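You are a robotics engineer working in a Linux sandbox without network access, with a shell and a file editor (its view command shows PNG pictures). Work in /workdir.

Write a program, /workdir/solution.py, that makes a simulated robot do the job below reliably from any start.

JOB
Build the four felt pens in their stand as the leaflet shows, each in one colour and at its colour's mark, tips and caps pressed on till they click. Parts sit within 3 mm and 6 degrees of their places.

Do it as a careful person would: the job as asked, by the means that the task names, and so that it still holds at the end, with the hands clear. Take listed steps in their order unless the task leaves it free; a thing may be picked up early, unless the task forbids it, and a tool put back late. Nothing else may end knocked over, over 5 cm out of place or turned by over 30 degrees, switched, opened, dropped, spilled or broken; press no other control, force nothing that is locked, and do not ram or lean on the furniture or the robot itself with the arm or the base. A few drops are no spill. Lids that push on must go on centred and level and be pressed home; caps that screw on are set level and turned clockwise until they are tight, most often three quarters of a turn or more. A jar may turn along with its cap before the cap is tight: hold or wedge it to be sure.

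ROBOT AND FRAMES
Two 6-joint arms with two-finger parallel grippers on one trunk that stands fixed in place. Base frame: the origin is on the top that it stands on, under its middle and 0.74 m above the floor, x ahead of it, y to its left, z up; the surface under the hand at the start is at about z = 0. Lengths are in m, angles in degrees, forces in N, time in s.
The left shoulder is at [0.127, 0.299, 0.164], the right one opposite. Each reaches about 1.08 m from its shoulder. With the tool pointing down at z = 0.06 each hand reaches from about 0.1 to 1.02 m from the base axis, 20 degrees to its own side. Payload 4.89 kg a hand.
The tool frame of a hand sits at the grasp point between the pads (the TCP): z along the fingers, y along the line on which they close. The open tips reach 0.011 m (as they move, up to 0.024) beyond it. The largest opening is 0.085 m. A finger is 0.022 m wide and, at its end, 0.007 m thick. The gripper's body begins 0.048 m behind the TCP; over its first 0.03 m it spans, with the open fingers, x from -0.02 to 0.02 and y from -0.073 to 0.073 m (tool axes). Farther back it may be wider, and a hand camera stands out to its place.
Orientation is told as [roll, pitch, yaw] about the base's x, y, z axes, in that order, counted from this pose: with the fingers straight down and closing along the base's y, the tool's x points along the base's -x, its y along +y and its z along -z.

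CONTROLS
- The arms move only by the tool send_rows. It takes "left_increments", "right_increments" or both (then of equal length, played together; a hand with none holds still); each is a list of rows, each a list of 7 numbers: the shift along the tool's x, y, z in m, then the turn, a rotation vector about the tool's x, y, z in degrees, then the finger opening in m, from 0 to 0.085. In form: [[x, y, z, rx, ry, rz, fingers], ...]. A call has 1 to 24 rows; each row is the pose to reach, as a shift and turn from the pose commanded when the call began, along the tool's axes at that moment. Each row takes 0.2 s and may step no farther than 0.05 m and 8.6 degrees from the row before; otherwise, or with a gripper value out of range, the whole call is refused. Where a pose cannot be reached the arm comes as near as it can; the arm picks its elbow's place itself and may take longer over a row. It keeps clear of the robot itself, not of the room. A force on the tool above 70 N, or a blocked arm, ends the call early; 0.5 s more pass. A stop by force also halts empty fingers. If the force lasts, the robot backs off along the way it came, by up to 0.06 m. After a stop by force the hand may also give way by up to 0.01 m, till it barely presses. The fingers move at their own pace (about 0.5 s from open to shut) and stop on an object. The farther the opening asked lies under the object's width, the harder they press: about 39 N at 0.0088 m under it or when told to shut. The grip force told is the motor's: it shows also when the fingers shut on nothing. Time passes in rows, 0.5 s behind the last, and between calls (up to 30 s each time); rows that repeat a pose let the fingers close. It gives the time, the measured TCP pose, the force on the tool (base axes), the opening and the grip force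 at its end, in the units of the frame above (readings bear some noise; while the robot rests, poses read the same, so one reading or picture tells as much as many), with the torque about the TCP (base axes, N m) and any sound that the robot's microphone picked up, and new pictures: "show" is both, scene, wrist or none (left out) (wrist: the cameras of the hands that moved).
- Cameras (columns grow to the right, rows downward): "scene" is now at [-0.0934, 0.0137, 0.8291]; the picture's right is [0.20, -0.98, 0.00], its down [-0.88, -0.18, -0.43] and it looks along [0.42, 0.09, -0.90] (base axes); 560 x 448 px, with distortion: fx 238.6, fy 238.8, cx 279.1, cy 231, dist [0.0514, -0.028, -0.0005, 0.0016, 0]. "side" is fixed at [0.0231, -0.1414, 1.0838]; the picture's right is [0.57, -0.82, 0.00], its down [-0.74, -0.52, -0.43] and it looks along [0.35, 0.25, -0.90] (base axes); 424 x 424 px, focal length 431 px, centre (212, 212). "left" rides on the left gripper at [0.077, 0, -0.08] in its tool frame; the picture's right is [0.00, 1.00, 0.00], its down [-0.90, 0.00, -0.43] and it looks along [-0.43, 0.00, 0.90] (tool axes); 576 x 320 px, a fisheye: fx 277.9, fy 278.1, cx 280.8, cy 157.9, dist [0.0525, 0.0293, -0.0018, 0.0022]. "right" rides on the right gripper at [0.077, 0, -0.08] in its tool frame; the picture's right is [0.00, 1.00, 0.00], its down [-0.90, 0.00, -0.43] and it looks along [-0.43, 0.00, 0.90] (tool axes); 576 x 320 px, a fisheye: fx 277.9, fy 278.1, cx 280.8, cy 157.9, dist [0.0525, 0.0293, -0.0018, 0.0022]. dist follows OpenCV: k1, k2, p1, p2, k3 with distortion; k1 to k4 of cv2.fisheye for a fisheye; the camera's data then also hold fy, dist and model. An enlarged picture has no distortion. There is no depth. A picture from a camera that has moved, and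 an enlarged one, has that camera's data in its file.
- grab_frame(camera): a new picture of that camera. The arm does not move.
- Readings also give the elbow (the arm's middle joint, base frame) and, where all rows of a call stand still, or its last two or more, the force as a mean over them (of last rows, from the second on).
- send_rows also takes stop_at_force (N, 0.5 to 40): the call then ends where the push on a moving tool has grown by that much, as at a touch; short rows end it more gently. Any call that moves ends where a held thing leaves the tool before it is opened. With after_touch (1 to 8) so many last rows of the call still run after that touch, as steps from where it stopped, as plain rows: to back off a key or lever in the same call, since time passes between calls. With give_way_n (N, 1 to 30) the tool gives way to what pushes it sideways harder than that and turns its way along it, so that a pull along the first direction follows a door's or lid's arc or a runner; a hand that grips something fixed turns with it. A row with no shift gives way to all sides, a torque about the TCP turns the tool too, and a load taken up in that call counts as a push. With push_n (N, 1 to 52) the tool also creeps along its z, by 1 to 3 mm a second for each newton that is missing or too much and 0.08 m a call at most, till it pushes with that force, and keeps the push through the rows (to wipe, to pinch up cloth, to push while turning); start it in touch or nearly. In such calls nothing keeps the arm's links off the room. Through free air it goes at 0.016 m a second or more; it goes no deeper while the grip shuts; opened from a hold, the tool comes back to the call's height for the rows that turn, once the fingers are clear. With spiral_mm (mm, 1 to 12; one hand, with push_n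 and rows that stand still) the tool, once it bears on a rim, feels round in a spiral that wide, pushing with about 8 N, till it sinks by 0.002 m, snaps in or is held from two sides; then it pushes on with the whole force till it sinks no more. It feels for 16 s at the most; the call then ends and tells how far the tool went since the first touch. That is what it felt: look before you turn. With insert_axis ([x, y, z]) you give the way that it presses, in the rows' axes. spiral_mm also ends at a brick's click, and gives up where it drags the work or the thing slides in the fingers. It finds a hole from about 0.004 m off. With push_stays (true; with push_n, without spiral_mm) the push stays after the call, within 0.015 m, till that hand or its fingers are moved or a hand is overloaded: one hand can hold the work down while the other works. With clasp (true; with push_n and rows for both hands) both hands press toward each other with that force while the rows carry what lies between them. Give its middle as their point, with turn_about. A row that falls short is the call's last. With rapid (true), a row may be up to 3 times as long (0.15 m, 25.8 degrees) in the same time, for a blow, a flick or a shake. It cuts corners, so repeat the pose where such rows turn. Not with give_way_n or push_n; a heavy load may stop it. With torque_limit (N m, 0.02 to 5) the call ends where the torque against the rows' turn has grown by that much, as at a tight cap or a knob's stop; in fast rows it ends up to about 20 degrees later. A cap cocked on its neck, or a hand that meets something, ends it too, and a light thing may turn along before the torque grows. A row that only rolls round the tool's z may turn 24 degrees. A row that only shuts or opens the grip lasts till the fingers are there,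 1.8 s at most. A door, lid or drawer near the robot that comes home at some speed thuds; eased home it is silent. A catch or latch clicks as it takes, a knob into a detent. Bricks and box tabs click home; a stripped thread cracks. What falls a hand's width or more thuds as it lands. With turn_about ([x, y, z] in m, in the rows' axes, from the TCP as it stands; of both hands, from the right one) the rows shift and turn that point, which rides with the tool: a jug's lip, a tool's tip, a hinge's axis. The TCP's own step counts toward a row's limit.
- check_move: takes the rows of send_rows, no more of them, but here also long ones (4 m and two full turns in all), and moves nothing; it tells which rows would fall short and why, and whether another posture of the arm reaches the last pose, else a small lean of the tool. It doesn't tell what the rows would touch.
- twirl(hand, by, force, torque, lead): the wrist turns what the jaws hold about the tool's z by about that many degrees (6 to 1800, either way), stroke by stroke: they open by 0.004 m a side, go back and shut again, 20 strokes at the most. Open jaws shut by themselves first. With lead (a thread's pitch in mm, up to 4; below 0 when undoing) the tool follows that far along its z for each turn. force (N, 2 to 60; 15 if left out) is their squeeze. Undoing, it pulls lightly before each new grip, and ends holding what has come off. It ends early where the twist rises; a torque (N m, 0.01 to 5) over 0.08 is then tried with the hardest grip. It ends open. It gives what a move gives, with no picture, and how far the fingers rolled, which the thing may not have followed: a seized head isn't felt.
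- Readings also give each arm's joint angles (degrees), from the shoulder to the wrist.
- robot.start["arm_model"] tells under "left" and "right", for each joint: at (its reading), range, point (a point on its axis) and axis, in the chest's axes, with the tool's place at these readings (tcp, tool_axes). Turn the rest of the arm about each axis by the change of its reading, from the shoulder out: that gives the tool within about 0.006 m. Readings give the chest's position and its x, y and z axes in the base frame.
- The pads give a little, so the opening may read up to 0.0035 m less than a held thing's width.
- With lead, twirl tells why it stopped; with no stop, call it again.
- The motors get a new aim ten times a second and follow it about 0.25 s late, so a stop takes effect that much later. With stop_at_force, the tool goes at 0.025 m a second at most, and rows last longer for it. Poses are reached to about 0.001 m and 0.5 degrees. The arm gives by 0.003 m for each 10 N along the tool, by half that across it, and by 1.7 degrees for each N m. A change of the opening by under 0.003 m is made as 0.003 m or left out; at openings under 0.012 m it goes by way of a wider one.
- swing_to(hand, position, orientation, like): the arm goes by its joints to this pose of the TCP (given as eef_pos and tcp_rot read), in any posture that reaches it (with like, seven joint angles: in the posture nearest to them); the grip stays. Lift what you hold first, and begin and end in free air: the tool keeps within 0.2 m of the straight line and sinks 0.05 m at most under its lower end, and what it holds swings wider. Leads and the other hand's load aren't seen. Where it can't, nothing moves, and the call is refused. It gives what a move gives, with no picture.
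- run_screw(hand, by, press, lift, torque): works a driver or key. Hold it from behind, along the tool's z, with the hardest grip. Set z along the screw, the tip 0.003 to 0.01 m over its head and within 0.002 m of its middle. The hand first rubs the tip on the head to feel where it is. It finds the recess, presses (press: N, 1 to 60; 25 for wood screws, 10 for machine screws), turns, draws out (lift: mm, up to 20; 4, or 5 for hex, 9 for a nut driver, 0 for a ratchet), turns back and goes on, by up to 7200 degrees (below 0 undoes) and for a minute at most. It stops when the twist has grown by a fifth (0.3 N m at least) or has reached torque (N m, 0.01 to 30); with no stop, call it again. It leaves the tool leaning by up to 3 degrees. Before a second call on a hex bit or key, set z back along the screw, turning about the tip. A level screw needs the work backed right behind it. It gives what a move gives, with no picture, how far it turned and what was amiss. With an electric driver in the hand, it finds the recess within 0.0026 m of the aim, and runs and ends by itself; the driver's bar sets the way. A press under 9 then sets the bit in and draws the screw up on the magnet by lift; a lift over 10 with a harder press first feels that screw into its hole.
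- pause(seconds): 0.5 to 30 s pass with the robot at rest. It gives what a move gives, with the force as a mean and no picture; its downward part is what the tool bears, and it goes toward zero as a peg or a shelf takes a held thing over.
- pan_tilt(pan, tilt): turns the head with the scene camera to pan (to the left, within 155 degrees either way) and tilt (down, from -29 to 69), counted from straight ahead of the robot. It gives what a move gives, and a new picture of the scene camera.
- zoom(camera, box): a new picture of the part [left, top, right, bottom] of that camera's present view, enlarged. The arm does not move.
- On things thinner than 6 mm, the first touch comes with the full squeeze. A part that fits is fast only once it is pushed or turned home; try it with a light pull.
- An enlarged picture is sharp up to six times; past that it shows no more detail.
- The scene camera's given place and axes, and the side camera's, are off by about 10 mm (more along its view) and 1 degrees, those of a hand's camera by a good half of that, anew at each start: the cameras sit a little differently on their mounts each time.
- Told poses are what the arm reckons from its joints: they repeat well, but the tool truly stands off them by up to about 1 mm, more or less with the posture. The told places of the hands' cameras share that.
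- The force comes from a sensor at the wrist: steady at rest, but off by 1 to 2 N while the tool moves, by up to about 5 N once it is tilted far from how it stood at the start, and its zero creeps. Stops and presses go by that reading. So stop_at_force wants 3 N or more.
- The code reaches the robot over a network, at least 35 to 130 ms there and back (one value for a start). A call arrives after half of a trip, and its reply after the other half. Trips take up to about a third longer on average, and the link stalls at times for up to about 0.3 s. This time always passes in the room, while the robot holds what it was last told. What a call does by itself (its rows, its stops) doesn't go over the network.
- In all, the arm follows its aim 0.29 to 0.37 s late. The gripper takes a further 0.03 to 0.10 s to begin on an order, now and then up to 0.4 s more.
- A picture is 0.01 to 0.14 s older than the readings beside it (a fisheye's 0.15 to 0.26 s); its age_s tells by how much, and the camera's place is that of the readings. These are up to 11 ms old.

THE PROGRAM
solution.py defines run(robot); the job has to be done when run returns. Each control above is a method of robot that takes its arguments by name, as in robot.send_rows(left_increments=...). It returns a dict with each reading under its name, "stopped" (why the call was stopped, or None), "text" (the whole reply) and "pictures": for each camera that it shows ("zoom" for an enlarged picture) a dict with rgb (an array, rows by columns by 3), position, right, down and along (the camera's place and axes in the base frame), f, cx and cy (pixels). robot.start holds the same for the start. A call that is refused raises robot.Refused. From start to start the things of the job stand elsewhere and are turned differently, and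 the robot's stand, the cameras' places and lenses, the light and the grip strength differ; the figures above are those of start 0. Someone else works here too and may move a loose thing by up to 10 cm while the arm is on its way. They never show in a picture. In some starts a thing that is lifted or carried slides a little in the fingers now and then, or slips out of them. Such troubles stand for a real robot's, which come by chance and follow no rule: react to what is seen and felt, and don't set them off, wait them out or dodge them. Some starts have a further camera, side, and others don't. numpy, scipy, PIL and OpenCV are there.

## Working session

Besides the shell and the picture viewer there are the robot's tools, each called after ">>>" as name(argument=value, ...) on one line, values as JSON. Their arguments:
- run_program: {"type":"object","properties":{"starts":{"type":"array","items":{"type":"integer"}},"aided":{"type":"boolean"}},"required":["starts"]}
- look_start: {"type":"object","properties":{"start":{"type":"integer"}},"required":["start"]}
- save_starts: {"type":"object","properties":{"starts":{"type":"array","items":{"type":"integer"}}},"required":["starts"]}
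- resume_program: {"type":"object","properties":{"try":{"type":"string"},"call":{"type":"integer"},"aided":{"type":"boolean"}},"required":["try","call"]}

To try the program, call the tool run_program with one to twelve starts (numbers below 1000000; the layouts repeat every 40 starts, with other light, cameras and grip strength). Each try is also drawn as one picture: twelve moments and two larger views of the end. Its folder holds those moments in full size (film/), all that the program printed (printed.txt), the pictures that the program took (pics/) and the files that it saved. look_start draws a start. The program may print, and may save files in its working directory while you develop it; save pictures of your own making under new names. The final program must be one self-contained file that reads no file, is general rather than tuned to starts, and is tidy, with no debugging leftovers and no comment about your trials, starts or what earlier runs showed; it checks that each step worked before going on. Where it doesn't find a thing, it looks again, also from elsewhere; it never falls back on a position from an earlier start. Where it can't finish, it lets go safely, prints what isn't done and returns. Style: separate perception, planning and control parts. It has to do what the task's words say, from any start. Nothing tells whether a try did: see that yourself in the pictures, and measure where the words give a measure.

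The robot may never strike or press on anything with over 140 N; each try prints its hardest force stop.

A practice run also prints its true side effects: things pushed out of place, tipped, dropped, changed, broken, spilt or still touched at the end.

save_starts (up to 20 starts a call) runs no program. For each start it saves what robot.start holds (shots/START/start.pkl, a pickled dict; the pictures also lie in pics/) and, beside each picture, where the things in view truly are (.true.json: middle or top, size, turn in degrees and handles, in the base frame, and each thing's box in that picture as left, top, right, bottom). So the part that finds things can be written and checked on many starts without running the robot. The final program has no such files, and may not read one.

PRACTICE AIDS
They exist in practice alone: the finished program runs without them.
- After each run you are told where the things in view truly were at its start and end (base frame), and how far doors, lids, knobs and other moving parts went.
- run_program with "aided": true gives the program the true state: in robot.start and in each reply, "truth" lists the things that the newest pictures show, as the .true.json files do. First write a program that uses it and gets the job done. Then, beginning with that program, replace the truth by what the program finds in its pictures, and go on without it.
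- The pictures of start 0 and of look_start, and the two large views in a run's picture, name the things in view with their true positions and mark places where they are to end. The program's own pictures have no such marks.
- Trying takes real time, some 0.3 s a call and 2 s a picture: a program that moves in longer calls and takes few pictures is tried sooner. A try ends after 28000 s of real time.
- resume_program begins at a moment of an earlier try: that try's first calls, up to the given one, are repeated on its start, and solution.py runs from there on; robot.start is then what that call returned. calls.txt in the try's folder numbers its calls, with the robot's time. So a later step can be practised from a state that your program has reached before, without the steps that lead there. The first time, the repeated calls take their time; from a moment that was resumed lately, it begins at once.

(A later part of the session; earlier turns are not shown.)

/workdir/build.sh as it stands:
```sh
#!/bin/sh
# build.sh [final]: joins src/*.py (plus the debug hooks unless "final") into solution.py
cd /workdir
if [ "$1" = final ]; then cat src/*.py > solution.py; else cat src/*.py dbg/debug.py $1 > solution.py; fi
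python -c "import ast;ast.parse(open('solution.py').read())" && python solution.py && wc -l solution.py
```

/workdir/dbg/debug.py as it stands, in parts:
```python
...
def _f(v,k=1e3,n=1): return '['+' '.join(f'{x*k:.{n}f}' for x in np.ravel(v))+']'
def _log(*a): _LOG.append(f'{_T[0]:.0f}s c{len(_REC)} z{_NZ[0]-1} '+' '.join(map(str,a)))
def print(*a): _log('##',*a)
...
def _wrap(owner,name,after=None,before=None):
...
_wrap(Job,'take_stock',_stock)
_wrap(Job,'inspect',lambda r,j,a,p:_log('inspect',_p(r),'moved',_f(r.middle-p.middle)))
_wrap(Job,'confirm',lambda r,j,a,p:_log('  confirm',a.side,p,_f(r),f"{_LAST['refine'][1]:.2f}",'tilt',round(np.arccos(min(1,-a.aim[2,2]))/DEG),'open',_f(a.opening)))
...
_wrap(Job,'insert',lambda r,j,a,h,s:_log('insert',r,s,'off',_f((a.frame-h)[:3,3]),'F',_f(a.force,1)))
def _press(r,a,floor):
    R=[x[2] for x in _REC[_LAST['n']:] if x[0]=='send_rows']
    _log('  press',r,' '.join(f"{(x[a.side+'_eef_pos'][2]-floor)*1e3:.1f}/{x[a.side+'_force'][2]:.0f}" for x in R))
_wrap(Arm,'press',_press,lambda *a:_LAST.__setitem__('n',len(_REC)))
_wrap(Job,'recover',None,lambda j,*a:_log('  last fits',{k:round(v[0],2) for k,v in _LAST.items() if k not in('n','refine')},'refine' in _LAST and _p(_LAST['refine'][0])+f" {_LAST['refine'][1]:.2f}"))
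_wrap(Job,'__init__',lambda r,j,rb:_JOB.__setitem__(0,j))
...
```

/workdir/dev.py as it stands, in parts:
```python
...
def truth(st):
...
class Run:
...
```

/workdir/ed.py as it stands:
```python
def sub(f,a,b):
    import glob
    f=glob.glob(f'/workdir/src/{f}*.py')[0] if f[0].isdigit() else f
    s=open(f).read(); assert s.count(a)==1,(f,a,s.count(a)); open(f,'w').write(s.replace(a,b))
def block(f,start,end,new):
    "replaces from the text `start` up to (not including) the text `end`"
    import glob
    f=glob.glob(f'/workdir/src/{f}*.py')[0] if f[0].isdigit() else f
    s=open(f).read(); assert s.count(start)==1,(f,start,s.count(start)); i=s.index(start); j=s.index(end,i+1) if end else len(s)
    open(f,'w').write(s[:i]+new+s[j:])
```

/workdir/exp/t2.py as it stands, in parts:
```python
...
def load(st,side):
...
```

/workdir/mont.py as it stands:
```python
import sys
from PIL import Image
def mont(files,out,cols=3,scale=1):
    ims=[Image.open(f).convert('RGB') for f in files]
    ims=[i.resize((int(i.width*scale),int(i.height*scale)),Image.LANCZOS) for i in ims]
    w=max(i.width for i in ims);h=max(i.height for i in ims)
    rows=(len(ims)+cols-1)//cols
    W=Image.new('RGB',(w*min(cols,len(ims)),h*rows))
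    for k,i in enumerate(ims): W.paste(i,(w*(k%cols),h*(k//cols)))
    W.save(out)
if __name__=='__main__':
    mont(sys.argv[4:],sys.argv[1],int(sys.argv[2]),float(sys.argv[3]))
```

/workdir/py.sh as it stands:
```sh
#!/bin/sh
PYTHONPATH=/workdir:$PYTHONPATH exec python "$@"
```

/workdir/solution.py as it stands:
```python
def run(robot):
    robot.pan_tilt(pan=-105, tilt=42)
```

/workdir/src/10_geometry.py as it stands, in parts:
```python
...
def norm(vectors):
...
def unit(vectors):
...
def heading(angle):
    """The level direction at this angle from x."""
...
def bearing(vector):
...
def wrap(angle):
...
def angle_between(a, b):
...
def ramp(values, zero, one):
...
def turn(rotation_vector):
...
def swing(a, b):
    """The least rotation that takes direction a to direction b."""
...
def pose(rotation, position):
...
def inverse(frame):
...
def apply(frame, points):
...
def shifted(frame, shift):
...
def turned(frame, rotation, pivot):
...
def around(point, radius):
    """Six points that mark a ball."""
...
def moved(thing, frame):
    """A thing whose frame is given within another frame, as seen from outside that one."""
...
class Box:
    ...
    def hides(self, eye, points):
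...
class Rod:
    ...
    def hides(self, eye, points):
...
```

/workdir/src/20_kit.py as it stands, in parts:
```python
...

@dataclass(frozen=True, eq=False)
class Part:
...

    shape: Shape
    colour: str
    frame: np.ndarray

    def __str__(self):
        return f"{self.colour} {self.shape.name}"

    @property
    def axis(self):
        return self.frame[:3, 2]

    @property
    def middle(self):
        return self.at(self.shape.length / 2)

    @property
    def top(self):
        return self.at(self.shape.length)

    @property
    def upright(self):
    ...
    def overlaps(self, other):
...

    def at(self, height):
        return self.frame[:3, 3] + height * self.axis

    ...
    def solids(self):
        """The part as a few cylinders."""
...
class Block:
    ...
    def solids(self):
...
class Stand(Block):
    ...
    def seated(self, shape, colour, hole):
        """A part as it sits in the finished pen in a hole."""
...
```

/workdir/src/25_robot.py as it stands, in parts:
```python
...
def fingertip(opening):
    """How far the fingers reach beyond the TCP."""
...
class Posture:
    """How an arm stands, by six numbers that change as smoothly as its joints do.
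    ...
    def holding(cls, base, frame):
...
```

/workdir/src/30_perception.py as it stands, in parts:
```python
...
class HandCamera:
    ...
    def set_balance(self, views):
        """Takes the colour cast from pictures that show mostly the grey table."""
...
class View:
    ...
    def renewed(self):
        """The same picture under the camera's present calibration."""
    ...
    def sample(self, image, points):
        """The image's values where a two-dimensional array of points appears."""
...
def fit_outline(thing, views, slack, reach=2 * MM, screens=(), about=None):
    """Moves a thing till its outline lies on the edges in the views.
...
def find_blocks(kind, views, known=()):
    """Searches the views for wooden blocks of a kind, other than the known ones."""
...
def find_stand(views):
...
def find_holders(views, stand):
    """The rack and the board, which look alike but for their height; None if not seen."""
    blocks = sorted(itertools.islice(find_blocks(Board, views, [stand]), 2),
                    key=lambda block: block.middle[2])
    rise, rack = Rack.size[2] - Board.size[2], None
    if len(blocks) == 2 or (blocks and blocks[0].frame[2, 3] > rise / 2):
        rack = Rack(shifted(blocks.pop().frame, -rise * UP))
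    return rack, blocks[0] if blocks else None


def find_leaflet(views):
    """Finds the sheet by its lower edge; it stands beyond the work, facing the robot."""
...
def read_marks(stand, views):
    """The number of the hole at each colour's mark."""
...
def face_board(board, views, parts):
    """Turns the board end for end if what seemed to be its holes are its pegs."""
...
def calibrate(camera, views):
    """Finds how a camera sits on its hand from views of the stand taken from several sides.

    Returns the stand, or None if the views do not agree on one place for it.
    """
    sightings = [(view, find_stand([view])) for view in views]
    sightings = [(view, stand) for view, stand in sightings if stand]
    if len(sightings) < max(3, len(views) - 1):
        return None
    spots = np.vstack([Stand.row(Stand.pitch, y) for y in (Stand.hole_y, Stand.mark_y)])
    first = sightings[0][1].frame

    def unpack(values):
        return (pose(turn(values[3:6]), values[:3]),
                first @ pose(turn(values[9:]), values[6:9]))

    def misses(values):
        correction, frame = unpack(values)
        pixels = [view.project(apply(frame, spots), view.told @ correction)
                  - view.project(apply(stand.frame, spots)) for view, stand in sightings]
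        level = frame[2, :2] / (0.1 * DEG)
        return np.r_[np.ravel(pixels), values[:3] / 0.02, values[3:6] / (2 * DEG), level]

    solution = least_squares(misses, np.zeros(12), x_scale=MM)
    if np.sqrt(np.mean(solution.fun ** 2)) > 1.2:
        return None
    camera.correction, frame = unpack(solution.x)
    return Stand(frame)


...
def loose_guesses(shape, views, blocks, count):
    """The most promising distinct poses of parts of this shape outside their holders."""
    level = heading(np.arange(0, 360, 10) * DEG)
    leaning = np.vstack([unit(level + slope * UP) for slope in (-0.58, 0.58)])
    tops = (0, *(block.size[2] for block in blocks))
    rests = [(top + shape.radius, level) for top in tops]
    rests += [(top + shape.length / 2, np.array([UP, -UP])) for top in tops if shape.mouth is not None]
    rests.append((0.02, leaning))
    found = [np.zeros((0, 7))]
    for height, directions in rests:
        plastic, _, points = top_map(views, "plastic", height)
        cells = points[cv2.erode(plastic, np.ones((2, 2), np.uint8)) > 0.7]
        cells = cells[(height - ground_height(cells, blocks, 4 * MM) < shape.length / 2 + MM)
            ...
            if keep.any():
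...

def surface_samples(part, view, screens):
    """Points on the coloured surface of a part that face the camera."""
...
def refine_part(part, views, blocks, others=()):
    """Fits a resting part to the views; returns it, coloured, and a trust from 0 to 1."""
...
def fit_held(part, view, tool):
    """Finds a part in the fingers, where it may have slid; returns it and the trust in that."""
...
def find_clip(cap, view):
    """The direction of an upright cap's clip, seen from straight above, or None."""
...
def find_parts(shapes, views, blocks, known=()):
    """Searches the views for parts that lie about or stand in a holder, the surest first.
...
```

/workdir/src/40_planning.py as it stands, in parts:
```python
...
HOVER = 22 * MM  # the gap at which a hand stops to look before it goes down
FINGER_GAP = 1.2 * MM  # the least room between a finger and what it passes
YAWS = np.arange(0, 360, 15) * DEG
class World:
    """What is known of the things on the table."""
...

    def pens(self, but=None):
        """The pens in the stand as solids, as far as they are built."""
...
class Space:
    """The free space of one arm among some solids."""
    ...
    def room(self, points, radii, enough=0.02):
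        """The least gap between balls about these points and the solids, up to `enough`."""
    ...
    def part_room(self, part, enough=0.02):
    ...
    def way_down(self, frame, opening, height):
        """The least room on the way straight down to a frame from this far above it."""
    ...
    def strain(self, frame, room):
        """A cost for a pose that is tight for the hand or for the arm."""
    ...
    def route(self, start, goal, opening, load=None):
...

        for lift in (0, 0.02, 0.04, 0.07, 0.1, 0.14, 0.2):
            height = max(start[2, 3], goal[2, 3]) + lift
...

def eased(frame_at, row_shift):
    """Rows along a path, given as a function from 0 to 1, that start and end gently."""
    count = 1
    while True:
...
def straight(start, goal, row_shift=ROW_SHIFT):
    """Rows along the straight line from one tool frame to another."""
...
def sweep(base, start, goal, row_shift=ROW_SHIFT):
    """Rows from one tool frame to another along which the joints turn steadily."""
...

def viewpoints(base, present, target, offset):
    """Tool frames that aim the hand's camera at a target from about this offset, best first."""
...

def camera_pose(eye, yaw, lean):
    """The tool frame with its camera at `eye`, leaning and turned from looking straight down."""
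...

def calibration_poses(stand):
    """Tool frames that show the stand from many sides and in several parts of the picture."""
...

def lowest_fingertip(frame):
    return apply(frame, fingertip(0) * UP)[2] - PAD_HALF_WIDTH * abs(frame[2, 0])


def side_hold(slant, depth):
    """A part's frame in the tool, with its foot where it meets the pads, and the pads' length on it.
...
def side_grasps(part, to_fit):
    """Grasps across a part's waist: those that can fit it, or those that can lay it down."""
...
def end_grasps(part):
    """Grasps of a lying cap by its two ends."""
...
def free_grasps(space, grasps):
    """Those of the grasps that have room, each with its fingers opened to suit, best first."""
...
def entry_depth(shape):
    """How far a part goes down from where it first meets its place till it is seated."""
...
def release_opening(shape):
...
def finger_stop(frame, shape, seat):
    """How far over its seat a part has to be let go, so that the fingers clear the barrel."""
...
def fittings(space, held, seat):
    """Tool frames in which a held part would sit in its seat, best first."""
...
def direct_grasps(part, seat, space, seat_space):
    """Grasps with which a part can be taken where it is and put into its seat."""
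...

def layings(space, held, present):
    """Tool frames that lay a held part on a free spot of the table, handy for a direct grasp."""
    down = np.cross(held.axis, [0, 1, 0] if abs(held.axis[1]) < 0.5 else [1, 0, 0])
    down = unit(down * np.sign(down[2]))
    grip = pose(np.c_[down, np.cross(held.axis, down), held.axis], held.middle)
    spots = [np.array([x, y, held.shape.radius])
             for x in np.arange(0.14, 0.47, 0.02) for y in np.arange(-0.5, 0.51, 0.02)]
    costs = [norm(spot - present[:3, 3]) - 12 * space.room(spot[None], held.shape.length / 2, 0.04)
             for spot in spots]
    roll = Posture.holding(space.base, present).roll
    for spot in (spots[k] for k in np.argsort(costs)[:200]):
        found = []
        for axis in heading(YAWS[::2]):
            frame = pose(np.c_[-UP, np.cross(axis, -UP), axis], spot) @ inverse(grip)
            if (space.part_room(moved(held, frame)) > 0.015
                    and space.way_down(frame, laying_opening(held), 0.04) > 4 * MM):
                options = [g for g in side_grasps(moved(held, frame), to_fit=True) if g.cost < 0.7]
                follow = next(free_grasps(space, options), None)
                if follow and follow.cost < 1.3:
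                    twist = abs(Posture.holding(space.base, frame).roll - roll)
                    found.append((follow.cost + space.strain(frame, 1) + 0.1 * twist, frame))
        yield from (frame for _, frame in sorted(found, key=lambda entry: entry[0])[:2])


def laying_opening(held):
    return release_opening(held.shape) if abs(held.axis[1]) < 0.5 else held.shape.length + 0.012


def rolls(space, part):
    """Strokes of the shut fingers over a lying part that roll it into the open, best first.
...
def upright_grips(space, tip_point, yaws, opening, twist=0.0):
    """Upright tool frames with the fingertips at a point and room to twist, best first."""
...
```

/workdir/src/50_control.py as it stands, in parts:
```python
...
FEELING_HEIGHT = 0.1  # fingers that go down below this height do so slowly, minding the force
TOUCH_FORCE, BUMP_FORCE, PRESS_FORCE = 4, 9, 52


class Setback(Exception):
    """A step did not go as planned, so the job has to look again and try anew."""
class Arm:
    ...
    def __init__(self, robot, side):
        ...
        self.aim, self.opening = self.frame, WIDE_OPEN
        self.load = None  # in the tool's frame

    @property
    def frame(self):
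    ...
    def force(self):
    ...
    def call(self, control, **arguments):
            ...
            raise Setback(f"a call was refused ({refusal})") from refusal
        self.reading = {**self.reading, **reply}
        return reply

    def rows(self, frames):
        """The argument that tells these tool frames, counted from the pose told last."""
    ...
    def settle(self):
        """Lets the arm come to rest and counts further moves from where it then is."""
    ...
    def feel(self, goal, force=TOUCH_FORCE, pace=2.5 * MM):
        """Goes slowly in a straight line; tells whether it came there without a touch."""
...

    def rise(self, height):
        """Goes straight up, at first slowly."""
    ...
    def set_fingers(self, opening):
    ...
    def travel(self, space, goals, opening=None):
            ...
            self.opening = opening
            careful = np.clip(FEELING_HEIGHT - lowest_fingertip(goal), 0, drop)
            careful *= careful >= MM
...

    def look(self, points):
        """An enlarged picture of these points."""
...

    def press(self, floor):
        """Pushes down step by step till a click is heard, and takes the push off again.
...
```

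```bash
cd /workdir && python mont.py pics/m.png 3 0.9 $(for s in 1 4 9; do ls runs/018_start$s/pics/*scene.png | tail -1; done)
```

```text
(no output)
```

View /workdir/pics/m.png

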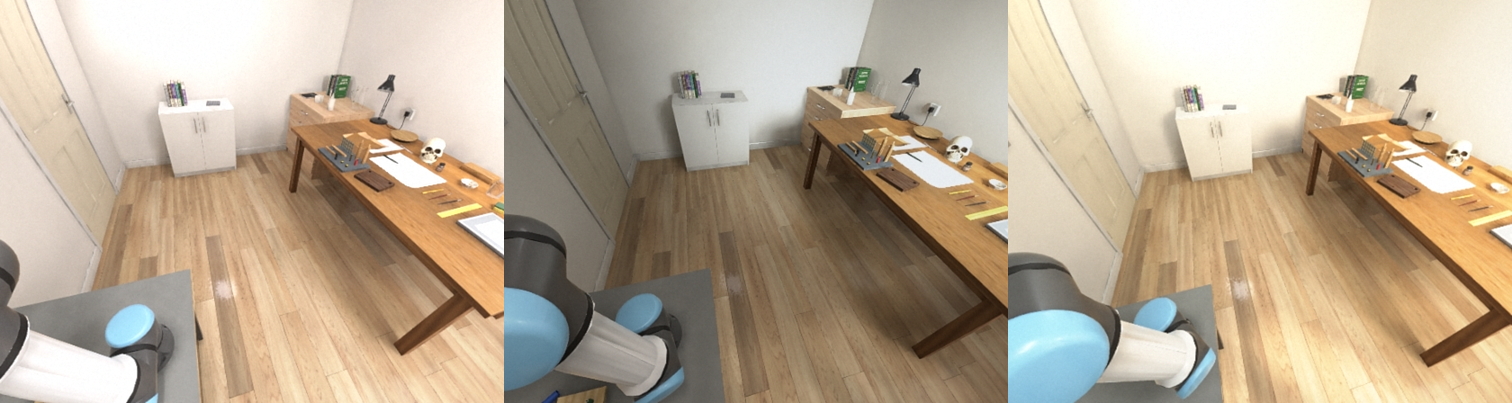

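```bash
cd /workdir
cat > exp/edit1.py <<'E'
import sys; sys.path.insert(0,'/workdir')
from ed import *
# ---- perception
sub('30','''    if len(sightings) < max(3, len(views) - 1):''','''    if len(sightings) < max(4, len(views) - 2):''')
sub('30','''        level = frame[2, :2] / (0.1 * DEG)
        return np.r_[np.ravel(pixels), values[:3] / 0.02, values[3:6] / (2 * DEG), level]''',
'''        on_table = np.r_[frame[2, :2] / (0.1 * DEG), frame[2, 3] / (2 * MM)]
        return np.r_[np.ravel(pixels), values[:3] / 0.015, values[3:6] / (2 * DEG), on_table]''')
sub('30','''    rests += [(top + shape.length / 2, np.array([UP, -UP])) for top in tops if shape.mouth is not None]''',
'''    rests += [(top + shape.length / 2, np.array([UP, -UP])) for top in tops]''')
sub('30','''    blocks = sorted(itertools.islice(find_blocks(Board, views, [stand]), 2),''','''    blocks = sorted(itertools.islice(find_blocks(Board, views, [stand]), 2),''')
# ---- planning
sub('40','''FINGER_GAP =''','''CRUISE_HEIGHT = 0.142  # a hand and its load travel above this, clear of a finished pen
FINGER_GAP =''')
block('40','''        for lift in (0, 0.02, 0.04, 0.07, 0.1, 0.14, 0.2):''','''

def eased''','''        lowest = max(start[2, 3], goal[2, 3])
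        if norm((goal - start)[:2, 3]) > 0.02:
            lowest = max(lowest, *(CRUISE_HEIGHT + overhang(each, load) for each in (start, goal)))
        for height in lowest + np.array([0, 0.02, 0.04, 0.07, 0.1, 0.14]):
            first, last = (shifted(frame, (height - frame[2, 3]) * UP) for frame in (start, goal))
            if all(map(is_free, sweep(self.base, first, last, 0.025))):
                return straight(start, first) + sweep(self.base, first, last)
        return None


def lowest_fingertip(frame):
    return apply(frame, fingertip(0) * UP)[2] - PAD_HALF_WIDTH * abs(frame[2, 0])


def overhang(frame, load):
    """How far the fingers, or what they hold, reach below the TCP."""
    ends = apply(frame, [load.at(0), load.top])[:, 2] if load else []
    return frame[2, 3] - min([lowest_fingertip(frame), *ends])
''')
sub('40','''def lowest_fingertip(frame):
    return apply(frame, fingertip(0) * UP)[2] - PAD_HALF_WIDTH * abs(frame[2, 0])


def side_hold''','''def side_hold''')
block('40','def viewpoints','def camera_pose','''def rest_posture(base):
    """Where an arm waits: the left one beside the work, the right one turned well away."""
    azimuth = 30 * DEG if base[1] > 0 else -120 * DEG
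    return Posture(base, np.array([azimuth, 0.38, 0.3, 0, 0, 0]))


def viewpoints(base, present, target, offset):
    """Tool frames that aim the hand's camera at a target from about this offset, best first."""
    aim = swing(-UP, -unit(offset))
    axes = [aim @ turn(yaw * UP) @ turn([0, CAMERA_GAZE, 0]) @ FINGERS_DOWN for yaw in YAWS[::2]]
    roll = Posture.holding(base, present).roll
    for eye in (target + stretch * offset for stretch in (1, 1.2, 1.5)):
        postures = [Posture.holding(base, pose(each, eye - each @ CAMERA_PLACE)) for each in axes]
        postures.sort(key=lambda each: abs(each.roll - roll) + 2 * ramp(each.ease, 0.04, 0))
        for posture in postures:
            if posture.ease > 0 and not any(rod.hides(eye, around(target, 0.025)).any()
                                            for rod in posture.upper_rods):
                yield posture.frame


def sight_lines(part, solids):
    """Offsets from which none of the solids hides a lying part, best first."""
    back = np.array([part.at(0), part.middle, part.top]) + part.shape.radius * UP
    for lean, side in itertools.product((20, 32, 8), (55, -125, 125, -55, 90, -90, 0, 180)):
        aside = np.tan(lean * DEG) * heading(bearing(part.axis) + side * DEG)
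        offset = 0.22 * unit(UP + aside)
        if not any(solid.hides(part.middle + offset, back).any() for solid in solids):
            yield offset


''')
block('40','def calibration_poses','@dataclass','''def survey_poses(base, wide):
    """Spots that cover an arm's half of the table, each with a tool frame high above it."""
    spots = [(0.32, y) for y in (0.48, 0.32, 0.16, 0)]
    if wide:
        spots += [(0.12, y) for y in (0, 0.17, 0.34, 0.58)] + [(0.32, 0.64)]
        spots += [(0.54, y) for y in (0.6, 0.42, 0.24)]
    for x, y in np.array(spots) * [1, np.sign(base[1])]:
        eye = np.array([np.clip(x, 0.3, 0.45), y, 0.39])
        yield np.array([x, y, 0]), camera_pose(eye, 0, np.arctan2(x - eye[0], eye[2]))


def calibration_poses(stand):
    """Tool frames that show the stand from many sides and in several parts of the picture."""
    sights = ((0, 0, 0.33, 0.11), (0, 0, 0.33, -0.11), (0, -22, 0.3, 0), (0, 30, 0.27, 0),
              (70, 5, 0.3, 0.08), (-70, 5, 0.3, -0.08))
    for spin, scale in ((0, 1), (-35, 0.85), (35, 0.85)):
        for yaw, lean, distance, aside in sights[::-1] if spin else sights:
            yaw, lean = (yaw + spin) * DEG, lean * DEG
            offset = turn(yaw * UP) @ turn([0, -lean, 0]) @ [0, aside, distance]
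            yield camera_pose(stand.middle + scale * offset, yaw, lean)


''')
block('40','def layings','def laying_opening','''def layings(space, held, present):
    """Tool frames that put a held part on a free spot of the table, handy for a direct grasp.

    A part that is held along the fingers is stood on its foot; any other is laid on its side.
    """
    down, height = -held.axis, held.shape.length / 2
    if down[2] < np.cos(30 * DEG):
        down, height = unit(UP - held.axis[2] * held.axis), held.shape.radius
    level = swing(down, -UP)
    spots = [np.array([x, y, height])
             for x in np.arange(0.14, 0.47, 0.02) for y in np.arange(-0.5, 0.51, 0.02)]
    costs = [norm(spot - present[:3, 3]) - 12 * space.room(spot[None], held.shape.length / 2, 0.04)
             for spot in spots]
    roll = Posture.holding(space.base, present).roll
    for spot in (spots[k] for k in np.argsort(costs)[:200]):
        found = []
        for axes in (turn(yaw * UP) @ level for yaw in YAWS[::2]):
            frame = pose(axes, spot - axes @ held.middle)
            if (space.part_room(moved(held, frame)) > 0.015
                    and space.way_down(frame, laying_opening(held), 0.04) > 4 * MM):
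                options = [g for g in side_grasps(moved(held, frame), to_fit=True) if g.cost < 0.7]
                follow = next(free_grasps(space, options), None)
                if follow and follow.cost < 1.3:
                    twist = abs(Posture.holding(space.base, frame).roll - roll)
                    found.append((follow.cost + space.strain(frame, 1) + 0.1 * twist, frame))
        yield from (frame for _, frame in sorted(found, key=lambda entry: entry[0])[:2])


''')
# ---- control
sub('50','''        self.load = None  # in the tool's frame
''','''        self.load = None  # in the tool's frame
        self.clicks = 0
''')
sub('50','''        self.reading = {**self.reading, **reply}
''','''        self.reading = {**self.reading, **reply}
        self.clicks += any(sound in reply["text"] for sound in ("snap", "click"))
''')
sub('50','''    def rise(self, height):''','''    def sound_out(self, frame, force):
        """Goes down on what is expected at a frame; returns how much higher it is met."""
        if self.feel(shifted(frame, 3 * MM * UP), force, 6 * MM):
            self.feel(shifted(frame, -5 * MM * UP), force, 1.5 * MM)
        return self.frame[2, 3] - frame[2, 3]

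    def rise(self, height):''')
block('50','''            careful = np.clip''','''    def look''','''            slow = min(FEELING_HEIGHT - lowest_fingertip(goal), drop)
            above = shifted(goal, slow * UP) if slow > MM else goal
            if not (self.follow(rows + straight(rows[-1], above))
                    and (above is goal or self.feel(goal, BUMP_FORCE, 7 * MM))):
                raise Setback("the hand was stopped on its way")
            return number
        return None

''')
block('50','''    def press(self''',None,'''    def press(self, floor, unloaded):
        """Pushes down step by step till a click is heard, and takes the push off again.

        It gives up at the greatest force or when the TCP has come down to `floor`. `unloaded`
        is the upward force that is read while the hand touches nothing.
        """
        start, clicks = self.frame, self.clicks

        def step(height):
            drift = np.clip((self.frame - start)[:3, 3] * [1, 1, 0], -MM, MM)
            self.follow([shifted(self.aim, height * UP - 0.5 * drift)] * 2)
            return self.force[2] - unloaded

        for _ in range(30):
            push = step(-1.5 * MM)
            if self.clicks > clicks or push > PRESS_FORCE or self.frame[2, 3] < floor:
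                break
        for _ in range(12):
            if push > 0.7:
                push = step(np.clip(push * ARM_GIVE, 0.5 * MM, 4 * MM))


''')
sub('50','''TOUCH_FORCE, BUMP_FORCE, PRESS_FORCE = 4, 9, 52
''','''TOUCH_FORCE, BUMP_FORCE, PRESS_FORCE = 4, 9, 52
ARM_GIVE = 0.3 * MM  # for each newton
''')
E
python exp/edit1.py
cat > src/60_job.py <<'E'
# ======================================================================================
# The job
# ======================================================================================

TRIES_PER_PART = 12
CONE_GAP, CONE_HEIGHT = 9 * MM, 27 * MM  # fingers this far apart bear on a tip at this height


class Job:
    """Builds the pens step by step; one arm works while the other rests at its side."""

    def __init__(self, robot):
        self.arms = [Arm(robot, side) for side in ("left", "right")]
        self.arm = self.arms[0]  # the one that moved last
        self.world = World()
        self.done = set()  # (shape, colour) of the parts that were felt or heard to be home
        self.mistakes = []  # parts that a closer look did not find where they seemed to be
        self.lost = {}  # (shape, colour): where the part slipped out of the fingers
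        self.stale = False  # whether things may have moved since the last survey

    # ---------------------------------------------------------------- moving about

    def space(self, arm, but=None):
        other, = (each for each in self.arms if each is not arm)
        return Space(arm.base, self.world.solids(but) + rest_posture(other.base).solids)

    def rest(self, arm):
        """Takes an arm up over everything and out to its own side."""
        goal = rest_posture(arm.base).frame
        if np.abs(arm.aim - goal).max() > 0.02:
            high = shifted(arm.aim, (goal[2, 3] - arm.aim[2, 3]) * UP)
            if not arm.follow(straight(arm.aim, high) + sweep(arm.base, high, goal)):
                arm.travel(self.space(arm), [goal])

    def travel(self, arm, goals, opening=None):
        for other in self.arms:
            if other is not arm:
                self.rest(other)
        self.arm = arm
        return arm.travel(self.space(arm), goals, opening)

    def reach(self, arm, goals, opening=None):
        number = self.travel(arm, goals, opening)
        if number is None:
            raise Setback("the hand cannot get there")
        return number

    def nearest_arms(self, point):
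        return sorted(self.arms, key=lambda arm: norm(arm.base - point))

    # ---------------------------------------------------------------- finding things

    def scan(self, arm, wide):
        """Pictures from high above of an arm's half of the table."""
        views = []
        for spot, goal in survey_poses(arm.base, wide):
            if self.travel(arm, [goal], None if arm.load else WIDE_OPEN) is not None:
                views.append(arm.look(spot + 0.21 * heading(YAWS[::6])))
                views[-1].fingers += moved(arm.load, arm.aim).solids if arm.load else []
        return views

    def prepare(self):
        """Looks the table over and calibrates each hand's camera on the stand."""
        for arm in sorted(self.arms, key=lambda each: -abs(each.aim[1, 3])):
            self.rest(arm)
        scans = [self.scan(arm, wide=self.stale) for arm in self.arms]
        for arm, views in zip(self.arms, scans):
            arm.camera.set_balance(views)
        self.find_furniture([view.renewed() for views in scans for view in views])
        for arm in reversed(self.arms):
            self.calibrate(arm)
        self.take_stock([[view.renewed() for view in views] for views in scans])

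    def calibrate(self, arm):
        stand = self.world.stand
        views = (arm.look(stand.middle + 0.125 * heading(YAWS))
                 for goal in calibration_poses(stand) if self.travel(arm, [goal]) is not None)
        if not calibrate(arm.camera, list(itertools.islice(views, 7))):
            raise Setback(f"the {arm.side} hand's camera could not be calibrated")

    def find_furniture(self, views):
        world = self.world
        world.leaflet = find_leaflet(views) or world.leaflet
        stand = find_stand(views)
        if not stand:
            raise Setback("the stand is nowhere to be seen")
        rack, board = find_holders(views, stand)
        world.stand, world.rack, world.board = stand, rack or world.rack, board or world.board

    def take_stock(self, scans):
        """Notes where the blocks and all parts that are still needed are."""
        world, all_views = self.world, sum(scans, [])
        self.find_furniture(all_views)
        world.holes = world.holes or read_marks(world.stand, all_views)
        world.loose = {}
        self.note_parts([found for views in scans if views for found in self.search(views)])
        if world.board:
            world.board = face_board(world.board, all_views, world.loose.values())
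        self.stale = False

    def survey(self, wide=False):
        arms = sorted(self.arms, key=lambda arm: arm is not self.arm)
        self.take_stock([self.scan(arm, wide) for arm in arms])

    def wanted(self):
        held = [arm.load.key for arm in self.arms if arm.load]
        return [(shape, colour) for shape in STEPS for colour in COLOURS
                if shape not in self.world.built[colour] and (shape, colour) not in held]

    def search(self, views):
        world = self.world
        known = world.pens() + world.stand.prints + (world.leaflet.solids if world.leaflet else [])
        shapes = [shape for shape in STEPS if any(shape is each for each, _ in self.wanted())]
        return find_parts(shapes, views, world.blocks, known)

    def doubts(self, part):
        """How often this part was already looked for in vain at this place."""
        return sum(each.key == part.key and norm(each.middle - part.middle) < 0.012
                   for each in self.mistakes)

    def note_parts(self, sightings):
        loose = self.world.loose
        for part, _ in sorted(sightings, key=lambda each: -each[1] * 0.6 ** self.doubts(each[0])):
            if part.key in self.wanted() and not any(map(part.overlaps, loose.values())):
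                loose.setdefault(part.key, part)

    def missed(self, part):
        self.mistakes.append(part)
        return Setback(f"the {part} is not where it was")

    def close_views(self, part, radius):
        """Two pictures of a part from close by and well apart, by an arm that can take them."""
        for arm in self.nearest_arms(part.middle):
            views = []
            for offset in sight_lines(part, self.world.solids(part.key)):
                if views and angle_between(offset, views[0].eye - part.middle) < 28 * DEG:
                    continue
                goals = viewpoints(arm.base, arm.aim, part.middle, offset)
                if self.travel(arm, goals, WIDE_OPEN) is not None:
                    views.append(arm.look(around(part.middle, radius)))
                if len(views) == 2:
                    return views
        raise self.missed(part)

    def inspect(self, part):
        """Finds a lying part and its neighbours more exactly."""
        world, radius = self.world, 0.04 + part.shape.length / 1.4
        views = self.close_views(part, radius)
        for name in ("stand", "rack", "board"):
            block = getattr(world, name)
            if block and block.solids[0].distance(part.middle) < 0.04:
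                block, support = fit_outline(block, views, (1, 1, 0.5, 0.05, 0.05, 0.5), 3 * MM)
                if support < 0.3:
                    raise Setback(f"the {name} has moved")
                setattr(world, name, block)
        sightings = [(each, trust) for each, trust in self.search(views)
                     if norm(each.middle - part.middle) < radius]
        near = [world.loose.pop(key) for key, each in list(world.loose.items())
                if norm(each.middle - part.middle) < radius + 0.02]
        self.note_parts(sightings)
        self.note_parts([(each, 0) for each in near if each.key != part.key])
        if part.key not in world.loose:
            raise self.missed(part)
        return world.loose[part.key]

    def confirm(self, arm, part):
        """Looks past the fingers at a part; returns how far it is from where it was thought."""
        view = arm.look(around(part.middle, 0.6 * part.shape.length + 0.01))
        seen, trust = refine_part(part, [view], self.world.blocks)
        height = part.shape.grip[0]
        shift = (seen.at(height) - part.at(height)) * [1, 1, part.upright]
        if trust < LEAST_TRUST or seen.colour != part.colour or norm(shift) > 3.5 * MM:
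            raise self.missed(part)
        return shift

    def follow_stand(self, view, screens=()):
        """Notes the stand's exact place from a close view; tells whether it is still there."""
        stand, support = fit_outline(self.world.stand, [view], (2, 2, 1, 0.1, 0.1, 1), 3 * MM,
                                     [*screens, *self.world.pens()])
        if support > 0.45:
            self.world.stand = stand
        return support > 0.45

    def find_seat(self, view, shape, colour, screens):
        """Where exactly a part has to go, from a close view of its place."""
        world = self.world
        found = self.follow_stand(view, screens)
        seat = world.seated(shape, colour)
        if shape is not BARREL:
            pen, support = fit_outline(world.seated(TIPPED if shape is CAP else BARREL, colour),
                                       [view], (0.6, 0.6, 0.3, 0.5, 0.5, 1), 2 * MM,
                                       [*screens, *world.pens(colour), *world.stand.solids])
            rim, found = pen.at(shape.seat + entry_depth(shape)), support > 0.4
            seat = replace(seat, frame=pose(np.eye(3), rim - entry_depth(shape) * UP))
        if not found:
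            raise Setback("the stand has moved")
        return seat

    # ---------------------------------------------------------------- taking parts

    def fetch(self, shape, colour):
        """Finds a part and takes it, unless it has fallen into its place by itself."""
        world, key = self.world, (shape, colour)
        if key not in world.loose or self.doubts(world.loose[key]) > 1:
            self.survey(wide=True)
        part, seat = world.loose.get(key), world.seated(*key)
        if part and not (part.upright and part.overlaps(seat)):
            self.take(part if part.upright else self.inspect(part))
        elif shape is not CORE or (key in self.lost and seat.is_under(self.lost[key])):
            world.place(key)
        else:
            raise Setback(f"the {seat} is nowhere to be seen")

    def take(self, part):
        """Takes a part so that it can be fitted, or else moves it to where that is possible."""
        arms, seat = self.nearest_arms(part.middle), self.world.seated(*part.key)
        for arm in arms:
            if self.pick(arm, part, direct_grasps(part, seat, self.space(arm, part.key),
                                                  self.space(arm, part.colour))):
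                return
        for arm in arms:
            grasps = [*side_grasps(part, to_fit=False), *end_grasps(part)]
            if self.pick(arm, part, free_grasps(self.space(arm, part.key), grasps)):
                self.lay_down(arm)
                return
        if part.upright or not any(self.roll(arm, part) for arm in arms):
            raise Setback(f"there is no room to take the {part}")

    def pick(self, arm, part, grasps):
        """Takes a part with the first grasp that the arm can get to; tells whether there is one."""
        for grasp in itertools.islice(grasps, 8):
            if self.travel(arm, [shifted(grasp.frame, grasp.lift * UP)], grasp.opening) is not None:
                break
        else:
            return False
        goal = shifted(grasp.frame, self.confirm(arm, part))
        arrived = (arm.feel(shifted(goal, (grasp.lift - 0.6 * HOVER) * UP), pace=6 * MM)
                   and arm.feel(goal, pace=4 * MM))
        if not arrived:
            if arm.frame[2, 3] - goal[2, 3] > 2 * MM:
                raise Setback(f"the fingers met something on their way to the {part}")
            arm.follow([shifted(arm.aim, MM * UP)])
        arm.set_fingers(0)
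        del self.world.loose[part.key]
        if abs(arm.width - grasp.width) > 3.5 * MM:
            arm.set_fingers(grasp.opening)
            raise Setback(f"the fingers did not close on the {part}")
        arm.load = moved(grasp.held, inverse(arm.frame) @ goal)
        arm.rise(max(grasp.lift, part.shape.sunk + 0.025))
        return True

    def lay_down(self, arm):
        """Lays the held part on a free spot of the table."""
        for frame in itertools.islice(layings(self.space(arm), arm.load, arm.aim), 12):
            if self.travel(arm, [shifted(frame, 0.012 * UP)]) is not None:
                break
        else:
            raise Setback(f"there is no room to lay down the {arm.load}")
        arm.feel(frame, pace=2 * MM)
        self.world.loose[arm.load.key] = moved(arm.load, frame)
        self.let_go(arm, laying_opening(arm.load))

    def let_go(self, arm, opening, height=0.05):
        arm.set_fingers(opening)
        arm.load = None
        arm.rise(height)

    def roll(self, arm, part):
        """Rolls a part away from what it lies against; tells whether there is room for that."""
        strokes = rolls(self.space(arm, part.key), part)
        goals = [shifted(frame, HOVER * UP) for frame, _ in strokes]
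        number = self.travel(arm, goals, 0.03) if goals else None
        if number is None:
            return False
        frame, stroke = strokes[number]
        frame = shifted(frame, self.confirm(arm, part))
        arm.set_fingers(0)
        if abs(arm.sound_out(frame, 3)) > 2.5 * MM:
            raise Setback(f"the fingertips did not land on the {part}")
        arm.follow([shifted(arm.aim, -1.5 * MM * UP)])
        arm.feel(shifted(arm.aim, stroke), BUMP_FORCE)
        arm.rise(0.04)
        self.world.loose[part.key] = moved(part, pose(np.eye(3), stroke / 2))
        return True

    def has_lost_load(self, arm):
        """Tells whether the fingers have shut on nothing, and notes where that was."""
        if not arm.load or arm.width > 1.3 * arm.load.shape.radius:
            return False
        self.lost[arm.load.key], arm.load = apply(arm.frame, arm.load.at(0)), None
        return True

    def check_grip(self, arm):
        part = arm.load
        if self.has_lost_load(arm):
            raise Setback(f"the {part} slipped out of the fingers")

    # ---------------------------------------------------------------- fitting parts

    def line_up(self, arm):
        """Looks at the held part over its place; returns the tool frame that seats it, and it."""
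        shape, colour = arm.load.key
        rim = self.world.seated(shape, colour).at(entry_depth(shape))
        top = apply(arm.aim, arm.load.top)
        view = arm.look(np.vstack([around(rim, 0.05), around(top, 0.012)]))
        self.check_grip(arm)
        part, trust = fit_held(moved(arm.load, arm.aim), view, arm.aim)
        if trust < 0.35:
            raise Setback(f"the {part} has shifted in the fingers")
        arm.load = moved(part, inverse(arm.aim))
        seat = self.find_seat(view, shape, colour, part.solids)
        upright = turned(arm.aim, swing(part.axis, UP), part.at(0))
        return shifted(upright, seat.at(0) - part.at(0)), seat

    def fit(self, arm):
        """Puts the held part into its place in the pen, and lets go of it."""
        shape, colour = arm.load.key
        depth = entry_depth(shape)
        frames = fittings(self.space(arm, colour), arm.load, self.world.seated(shape, colour))
        if self.travel(arm, [shifted(frame, (depth + HOVER) * UP) for frame in frames]) is not None:
            for nudge in ([0, 0], [1.3, 0], [-1.3, 0], [0, 1.3], [0, -1.3], [2.6, 0], [-2.6, 0]):
                home, seat = self.line_up(arm)
                home = shifted(home, np.c_[np.cross(home[:3, 1], UP), home[:3, 1]] @ nudge * MM)
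                arm.clicks = 0
                if self.insert(arm, home, seat):
                    self.world.place(seat.key)
                    self.let_go(arm, release_opening(shape), 0.055)
                    return
                arm.rise(home[2, 3] + depth + HOVER - arm.aim[2, 3])
        self.lay_down(arm)

    def insert(self, arm, home, seat):
        """Goes down to the frame that seats the held part; tells whether the part went in."""
        shape, unloaded = seat.shape, arm.force[2]
        depth = entry_depth(shape)
        if arm.feel(shifted(home, (depth + 3 * MM) * UP), pace=6 * MM):
            if shape is TIP:
                arm.press(home[2, 3] - MM, unloaded)
                return True
            if arm.feel(shifted(home, (depth - 5 * MM) * UP), pace=1.6 * MM):
                arm.feel(shifted(home, (finger_stop(home, shape, seat) + 0.5 * MM) * UP), 5, 5 * MM)
        self.check_grip(arm)
        entered = depth - (arm.frame[2, 3] - home[2, 3])
        return entered > (depth - 9 * MM if shape is CAP else 6 * MM)

    def poise(self, arm, part, height, opening):
        """Goes over a part in a pen; returns the tool frame with the fingertips at its height."""
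        frames = upright_grips(self.space(arm, part.colour), part.at(height), YAWS, opening)
        frame = frames[self.reach(arm, [shifted(each, 0.04 * UP) for each in frames], opening)]
        if not self.follow_stand(arm.look(around(part.top - 0.03 * UP, 0.07))):
            raise Setback("the stand has moved")
        return shifted(frame, self.world.seated(*part.key).top - part.top)

    def drive_home(self, arm, shape, colour):
        """Feels with the fingertips that a part is in its place, and presses it till it clicks.

        A barrel or core only has to be all the way down. A tip is pressed on its cone.
        """
        part = self.world.seated(BARREL if shape is CORE else shape, colour)
        contact = (CONE_HEIGHT, CONE_GAP) if shape is TIP else (part.shape.length, 0)
        frame = self.poise(arm, part, *contact)
        unloaded = arm.force[2]
        arm.follow([shifted(frame, 0.038 * UP)])
        gap = arm.sound_out(frame, TOUCH_FORCE)
        if shape in (TIP, CAP) and gap > -3 * MM and not arm.clicks:
            arm.press(frame[2, 3] - 4 * MM, unloaded)
            gap = 0 if arm.clicks else arm.frame[2, 3] - frame[2, 3]
        arm.rise(0.04)
        if gap <= -3 * MM:
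            self.world.built[colour].remove(shape)
            raise Setback(f"the {colour} {shape.name} is not in its place")
        if gap > 2.5 * MM:
            raise Setback(f"the {colour} {shape.name} did not go home")

    def turn_clip(self, arm, colour):
        """Turns a pen till its clip points along the stand, as on the leaflet."""
        world = self.world
        for _ in range(5):
            top = world.seated(CAP, colour).top
            self.reach(arm, viewpoints(arm.base, arm.aim, top, 0.16 * UP))
            view = arm.look(around(top, 0.045))
            self.follow_stand(view)
            cap, trust = refine_part(world.seated(CAP, colour), [view], [])
            clip = find_clip(cap, view)
            if trust < LEAST_TRUST or clip is None:
                world.built[colour].remove(CAP)
                raise Setback(f"the {colour} cap is not on its pen")
            twist = np.clip(wrap(bearing(world.stand.frame[:3, 0]) - clip), -140 * DEG, 140 * DEG)
            if abs(twist) < 3 * DEG:
                return
            frames = upright_grips(self.space(arm, colour), cap.at(30 * MM), [clip, clip + np.pi],
                                   0.03, twist)
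            frame = frames[self.reach(arm, [shifted(each, 0.032 * UP) for each in frames], 0.03)]
            if arm.feel(frame, pace=6 * MM):
                arm.set_fingers(2 * CAP.radius - 3 * MM)
                arm.follow(straight(arm.aim, turned(arm.aim, turn(twist * UP), arm.aim[:3, 3])))
            self.let_go(arm, 0.03, 0.04)
        raise Setback(f"the {colour} cap's clip does not point the right way")

    def secure(self, arm, shape, colour):
        """Makes sure that a part which was put in its place is home and the right way round."""
        if shape is CAP:
            self.turn_clip(arm, colour)
        if not arm.clicks:
            self.drive_home(arm, shape, colour)
        if shape is CAP:
            self.turn_clip(arm, colour)
        self.done.add((shape, colour))

    # ---------------------------------------------------------------- the whole job

    def recover(self):
        """After a setback: lifts the hands clear and marks what is known as doubtful."""
        self.stale = True
        for arm in self.arms:
            arm.settle()
            if arm.aim[2, 3] < 0.22:
                arm.follow(straight(arm.aim, shifted(arm.aim, 0.07 * UP), 0.012))
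            self.has_lost_load(arm)

    def attempt(self, step, *arguments):
        """Does a step and tells whether it worked; after a setback it gets the hands clear."""
        try:
            step(*arguments)
        except Setback as setback:
            print(f"Looking again, since {setback}.")
            self.recover()
            return False
        return True

    def advance(self, shape, colour):
        """Does the next things that bring a part nearer to its place."""
        for arm in self.arms:
            arm.clicks = 0
        if self.stale:
            self.survey()
        if shape not in self.world.built[colour] and not any(arm.load for arm in self.arms):
            self.fetch(shape, colour)
        for arm in self.arms:
            if arm.load:
                self.fit(arm)
        if shape in self.world.built[colour]:
            self.secure(self.arm, shape, colour)

    def build(self):
        """Takes the leaflet's steps in order; a part that gives trouble waits for the others."""
        colours = COLOURS
        for shape in STEPS:
            tries = dict.fromkeys(colours, 0)
            while tries:
                held = [arm.load.colour for arm in self.arms if arm.load]
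                colour = held[0] if held else min(tries, key=lambda each: tries[each] // 4)
                self.attempt(self.advance, shape, colour)
                tries[colour] += 1
                if (shape, colour) in self.done or tries[colour] == TRIES_PER_PART:
                    self.empty_hands()
                    del tries[colour]
            colours = [colour for colour in colours if (shape, colour) in self.done]

    def empty_hands(self):
        for arm in self.arms:
            for _ in range(3):
                if arm.load:
                    self.attempt(self.lay_down, arm)
            if arm.load:
                arm.feel(shifted(arm.aim, -arm.aim[2, 3] * UP), pace=5 * MM)
                self.attempt(self.let_go, arm, laying_opening(arm.load))

    def finish(self):
        for arm in self.arms:
            self.attempt(self.rest, arm)
        missing = [f"{colour} {shape.name}" for shape in STEPS for colour in COLOURS
                   if (shape, colour) not in self.done]
        print("Not fitted: " + ", ".join(missing) + "." if missing else "All four pens are built.")


def run(robot):
    job = Job(robot)
    if any(job.attempt(job.prepare) for _ in range(4)):
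        job.build()
    job.finish()
E
cat > exp/edit2.py <<'E'
import sys; sys.path.insert(0,'/workdir')
from ed import *
sub('20','''    @property
    def axis(self):''','''    @property
    def key(self):
        return self.shape, self.colour

    @property
    def axis(self):''')
sub('20','''    def at(self, height):''','''    def is_under(self, point):
        return norm((point - self.middle)[:2]) < 0.01

    def at(self, height):''')
sub('40','''    def pens(self, but=None):''','''    def place(self, key):
        """Notes that a part, told by its shape and colour, is now in its pen."""
        self.loose.pop(key, None)
        self.built[key[1]].append(key[0])

    def pens(self, but=None):''')
sub('dbg/debug.py',"lambda r,j,a,p:_log('inspect'","lambda r,j,p:_log('inspect'")
sub('dbg/debug.py',"def _press(r,a,floor):","def _press(r,a,floor,un):")
sub('dbg/debug.py',"_log('  press',r,","_log('  press',a.clicks,f'zero {un:.1f}',")
sub('dbg/debug.py',"_wrap(Job,'recover'","""_wrap(Arm,'sound_out',lambda r,a,f,F:_log('  gap',_f(r),'F',_f(a.force,1),'stand',f"{_LAST['Stand'][0]:.2f}",_f(_LAST['Stand'][1])))
_wrap(Job,'secure',lambda r,j,a,s,c:_log('DONE',c,s.name,a.clicks))
_wrap(Job,'recover'""")
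E
python exp/edit2.py && ./build.sh
cat > exp/t16.py <<'E'
# colour and band statistics of true and false sightings
from dev import *
for run in ('014_start0','014_start2','014_start12','014_start5'):
    R=Run(run);V=[R.view(i) for i in range(8)]
    stand=find_stand(V);rack,board=find_holders(V,stand);B=[stand,rack,board]
    T=truth(int(run.split('start')[1]));lf=find_leaflet(V);out=[]
    for W in (V[:4],V[4:]):
        for p,t in find_parts(STEPS,W,B,stand.prints+lf.solids):
            d=min(norm(p.middle-x['centre']) for x in T if p.shape.name in x['name'])
            ok=d<.005 or str(p)=='blue cap'
            sm=np.vstack([v.sample(v.rgb,q[None])[0] for v in W for q in [surface_samples(p,v,[b.solids[0] for b in B])] if len(q)])
            m=np.median(sm,0)
            if ok or t>.5: out.append((p.colour,ok,f"{'' if ok else '!'}{p.shape.name[:3]}{'^' if p.upright else ''}:{t:.2f}({m[0]:.0f},{m[1]:.0f},{m[2]:.0f})"))
    print(run)
    for c in COLOURS: print('  ',c,*[o[2] for o in sorted(out,key=lambda o:-o[1]) if o[0]==c][:11])
E
./py.sh exp/t16.py
```

```text
2190 solution.py
014_start0Traceback (most recent call last):
  File "/workdir/exp/t16.py", line 15, in <module>
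    for c in COLOURS: print('  ',c,*[o[2] for o in sorted(out,key=lambda o:-o[1]) if o[0]==c][:11])
                                                   ~~~~~~^^^^^^^^^^^^^^^^^^^^^^^^
  File "/workdir/exp/t16.py", line 15, in <lambda>
    for c in COLOURS: print('  ',c,*[o[2] for o in sorted(out,key=lambda o:-o[1]) if o[0]==c][:11])
                                                                           ^^^^^
TypeError: The numpy boolean negative, the `-` operator, is not supported, use the `~` operator or the logical_not function instead.
```

```bash
cd /workdir && sed -i 's/key=lambda o:-o\[1\]/key=lambda o:not o[1]/' exp/t16.py && time ./py.sh exp/t16.py
```

```text
014_start0
   red cap:0.97(214,65,57) tip:0.87(200,73,68) bar^:0.87(117,38,32) ink^:0.82(202,66,62) cap:0.96(209,67,60) tip:0.86(201,82,81)
   green ink^:0.91(64,104,81) cap:0.90(65,111,76) bar^:0.81(48,71,49) cap:0.93(67,107,78)
   blue tip:0.90(71,103,190) bar^:0.87(39,56,110) ink^:0.81(70,104,177) cap:0.95(59,89,171) tip:0.83(77,109,190)
   black tip:0.92(67,66,66) ink^:0.88(55,54,56) bar^:0.84(51,48,43) cap:0.87(67,61,58) tip:0.84(65,65,68) !ink:0.79(45,41,36) !ink:0.82(60,59,58) !ink:0.77(61,60,59) !ink^:0.63(66,56,44)
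014_start2
   red cap:0.95(207,63,55) tip:0.93(194,69,64) ink^:0.80(204,69,64) bar^:0.73(161,49,44) tip:0.64(204,85,83) cap:0.64(217,77,65)
   green cap:0.92(69,107,77) ink^:0.89(70,115,88) bar^:0.79(66,85,58) tip:0.68(68,107,82)
   blue bar^:0.88(53,75,149) ink^:0.83(77,110,208) tip:0.82(80,109,167) cap:0.73(85,123,214) tip:0.64(74,101,163)
   black cap^:0.97(66,60,56) ink^:0.82(74,73,75) bar^:0.81(50,46,41) tip:0.53(57,56,56) tip:0.65(70,69,71) cap^:0.61(70,65,64)
014_start12
   red cap:0.94(225,71,64) ink^:0.78(228,87,81) bar^:0.73(157,55,50) tip:0.73(209,81,77) tip:0.87(187,73,69) cap:0.82(189,62,56) !cap:0.70(45,27,7) !ink^:0.62(54,37,9) !tip^:0.54(36,20,11)
   green cap:0.86(64,116,84) bar^:0.72(81,98,70) cap:0.45(65,104,78) !ink^:0.77(81,120,90)
   blue bar^:0.73(86,89,106) tip^:0.72(91,96,136) cap^:0.85(72,105,202) tip^:0.72(82,82,110) !ink^:0.80(66,81,147)
   black tip^:0.82(83,72,62) ink^:0.81(68,63,64) bar^:0.69(58,50,49) cap^:0.93(80,74,74) tip^:0.80(82,69,57) !ink:0.73(69,60,53) !ink^:0.57(64,44,13) !ink:0.56(71,60,47) !ink:0.54(81,64,49) !ink:0.53(82,65,50) !ink:0.51(83,66,50)
014_start5
   red cap:0.93(209,68,63) ink^:0.86(220,79,76) bar^:0.75(154,51,46) cap:0.95(209,63,58) tip:0.90(191,68,65) !ink:0.57(58,39,12)
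   green ink^:0.82(71,113,86) cap:0.77(87,128,96) bar^:0.74(62,82,59) cap:0.90(76,118,86)
   blue ink^:0.82(71,104,185) tip^:0.80(100,107,159) bar^:0.77(67,74,92) cap:0.97(64,97,188) tip^:0.81(87,95,139)
   black ink^:0.84(65,61,62) bar^:0.70(44,42,40) tip:0.65(69,64,61) cap:0.94(62,59,59) tip:0.78(64,63,64) !ink^:0.53(81,58,20) !ink^:0.66(56,45,34)
real	1m34.397s
user	1m34.450s
sys	0m0.840s
```

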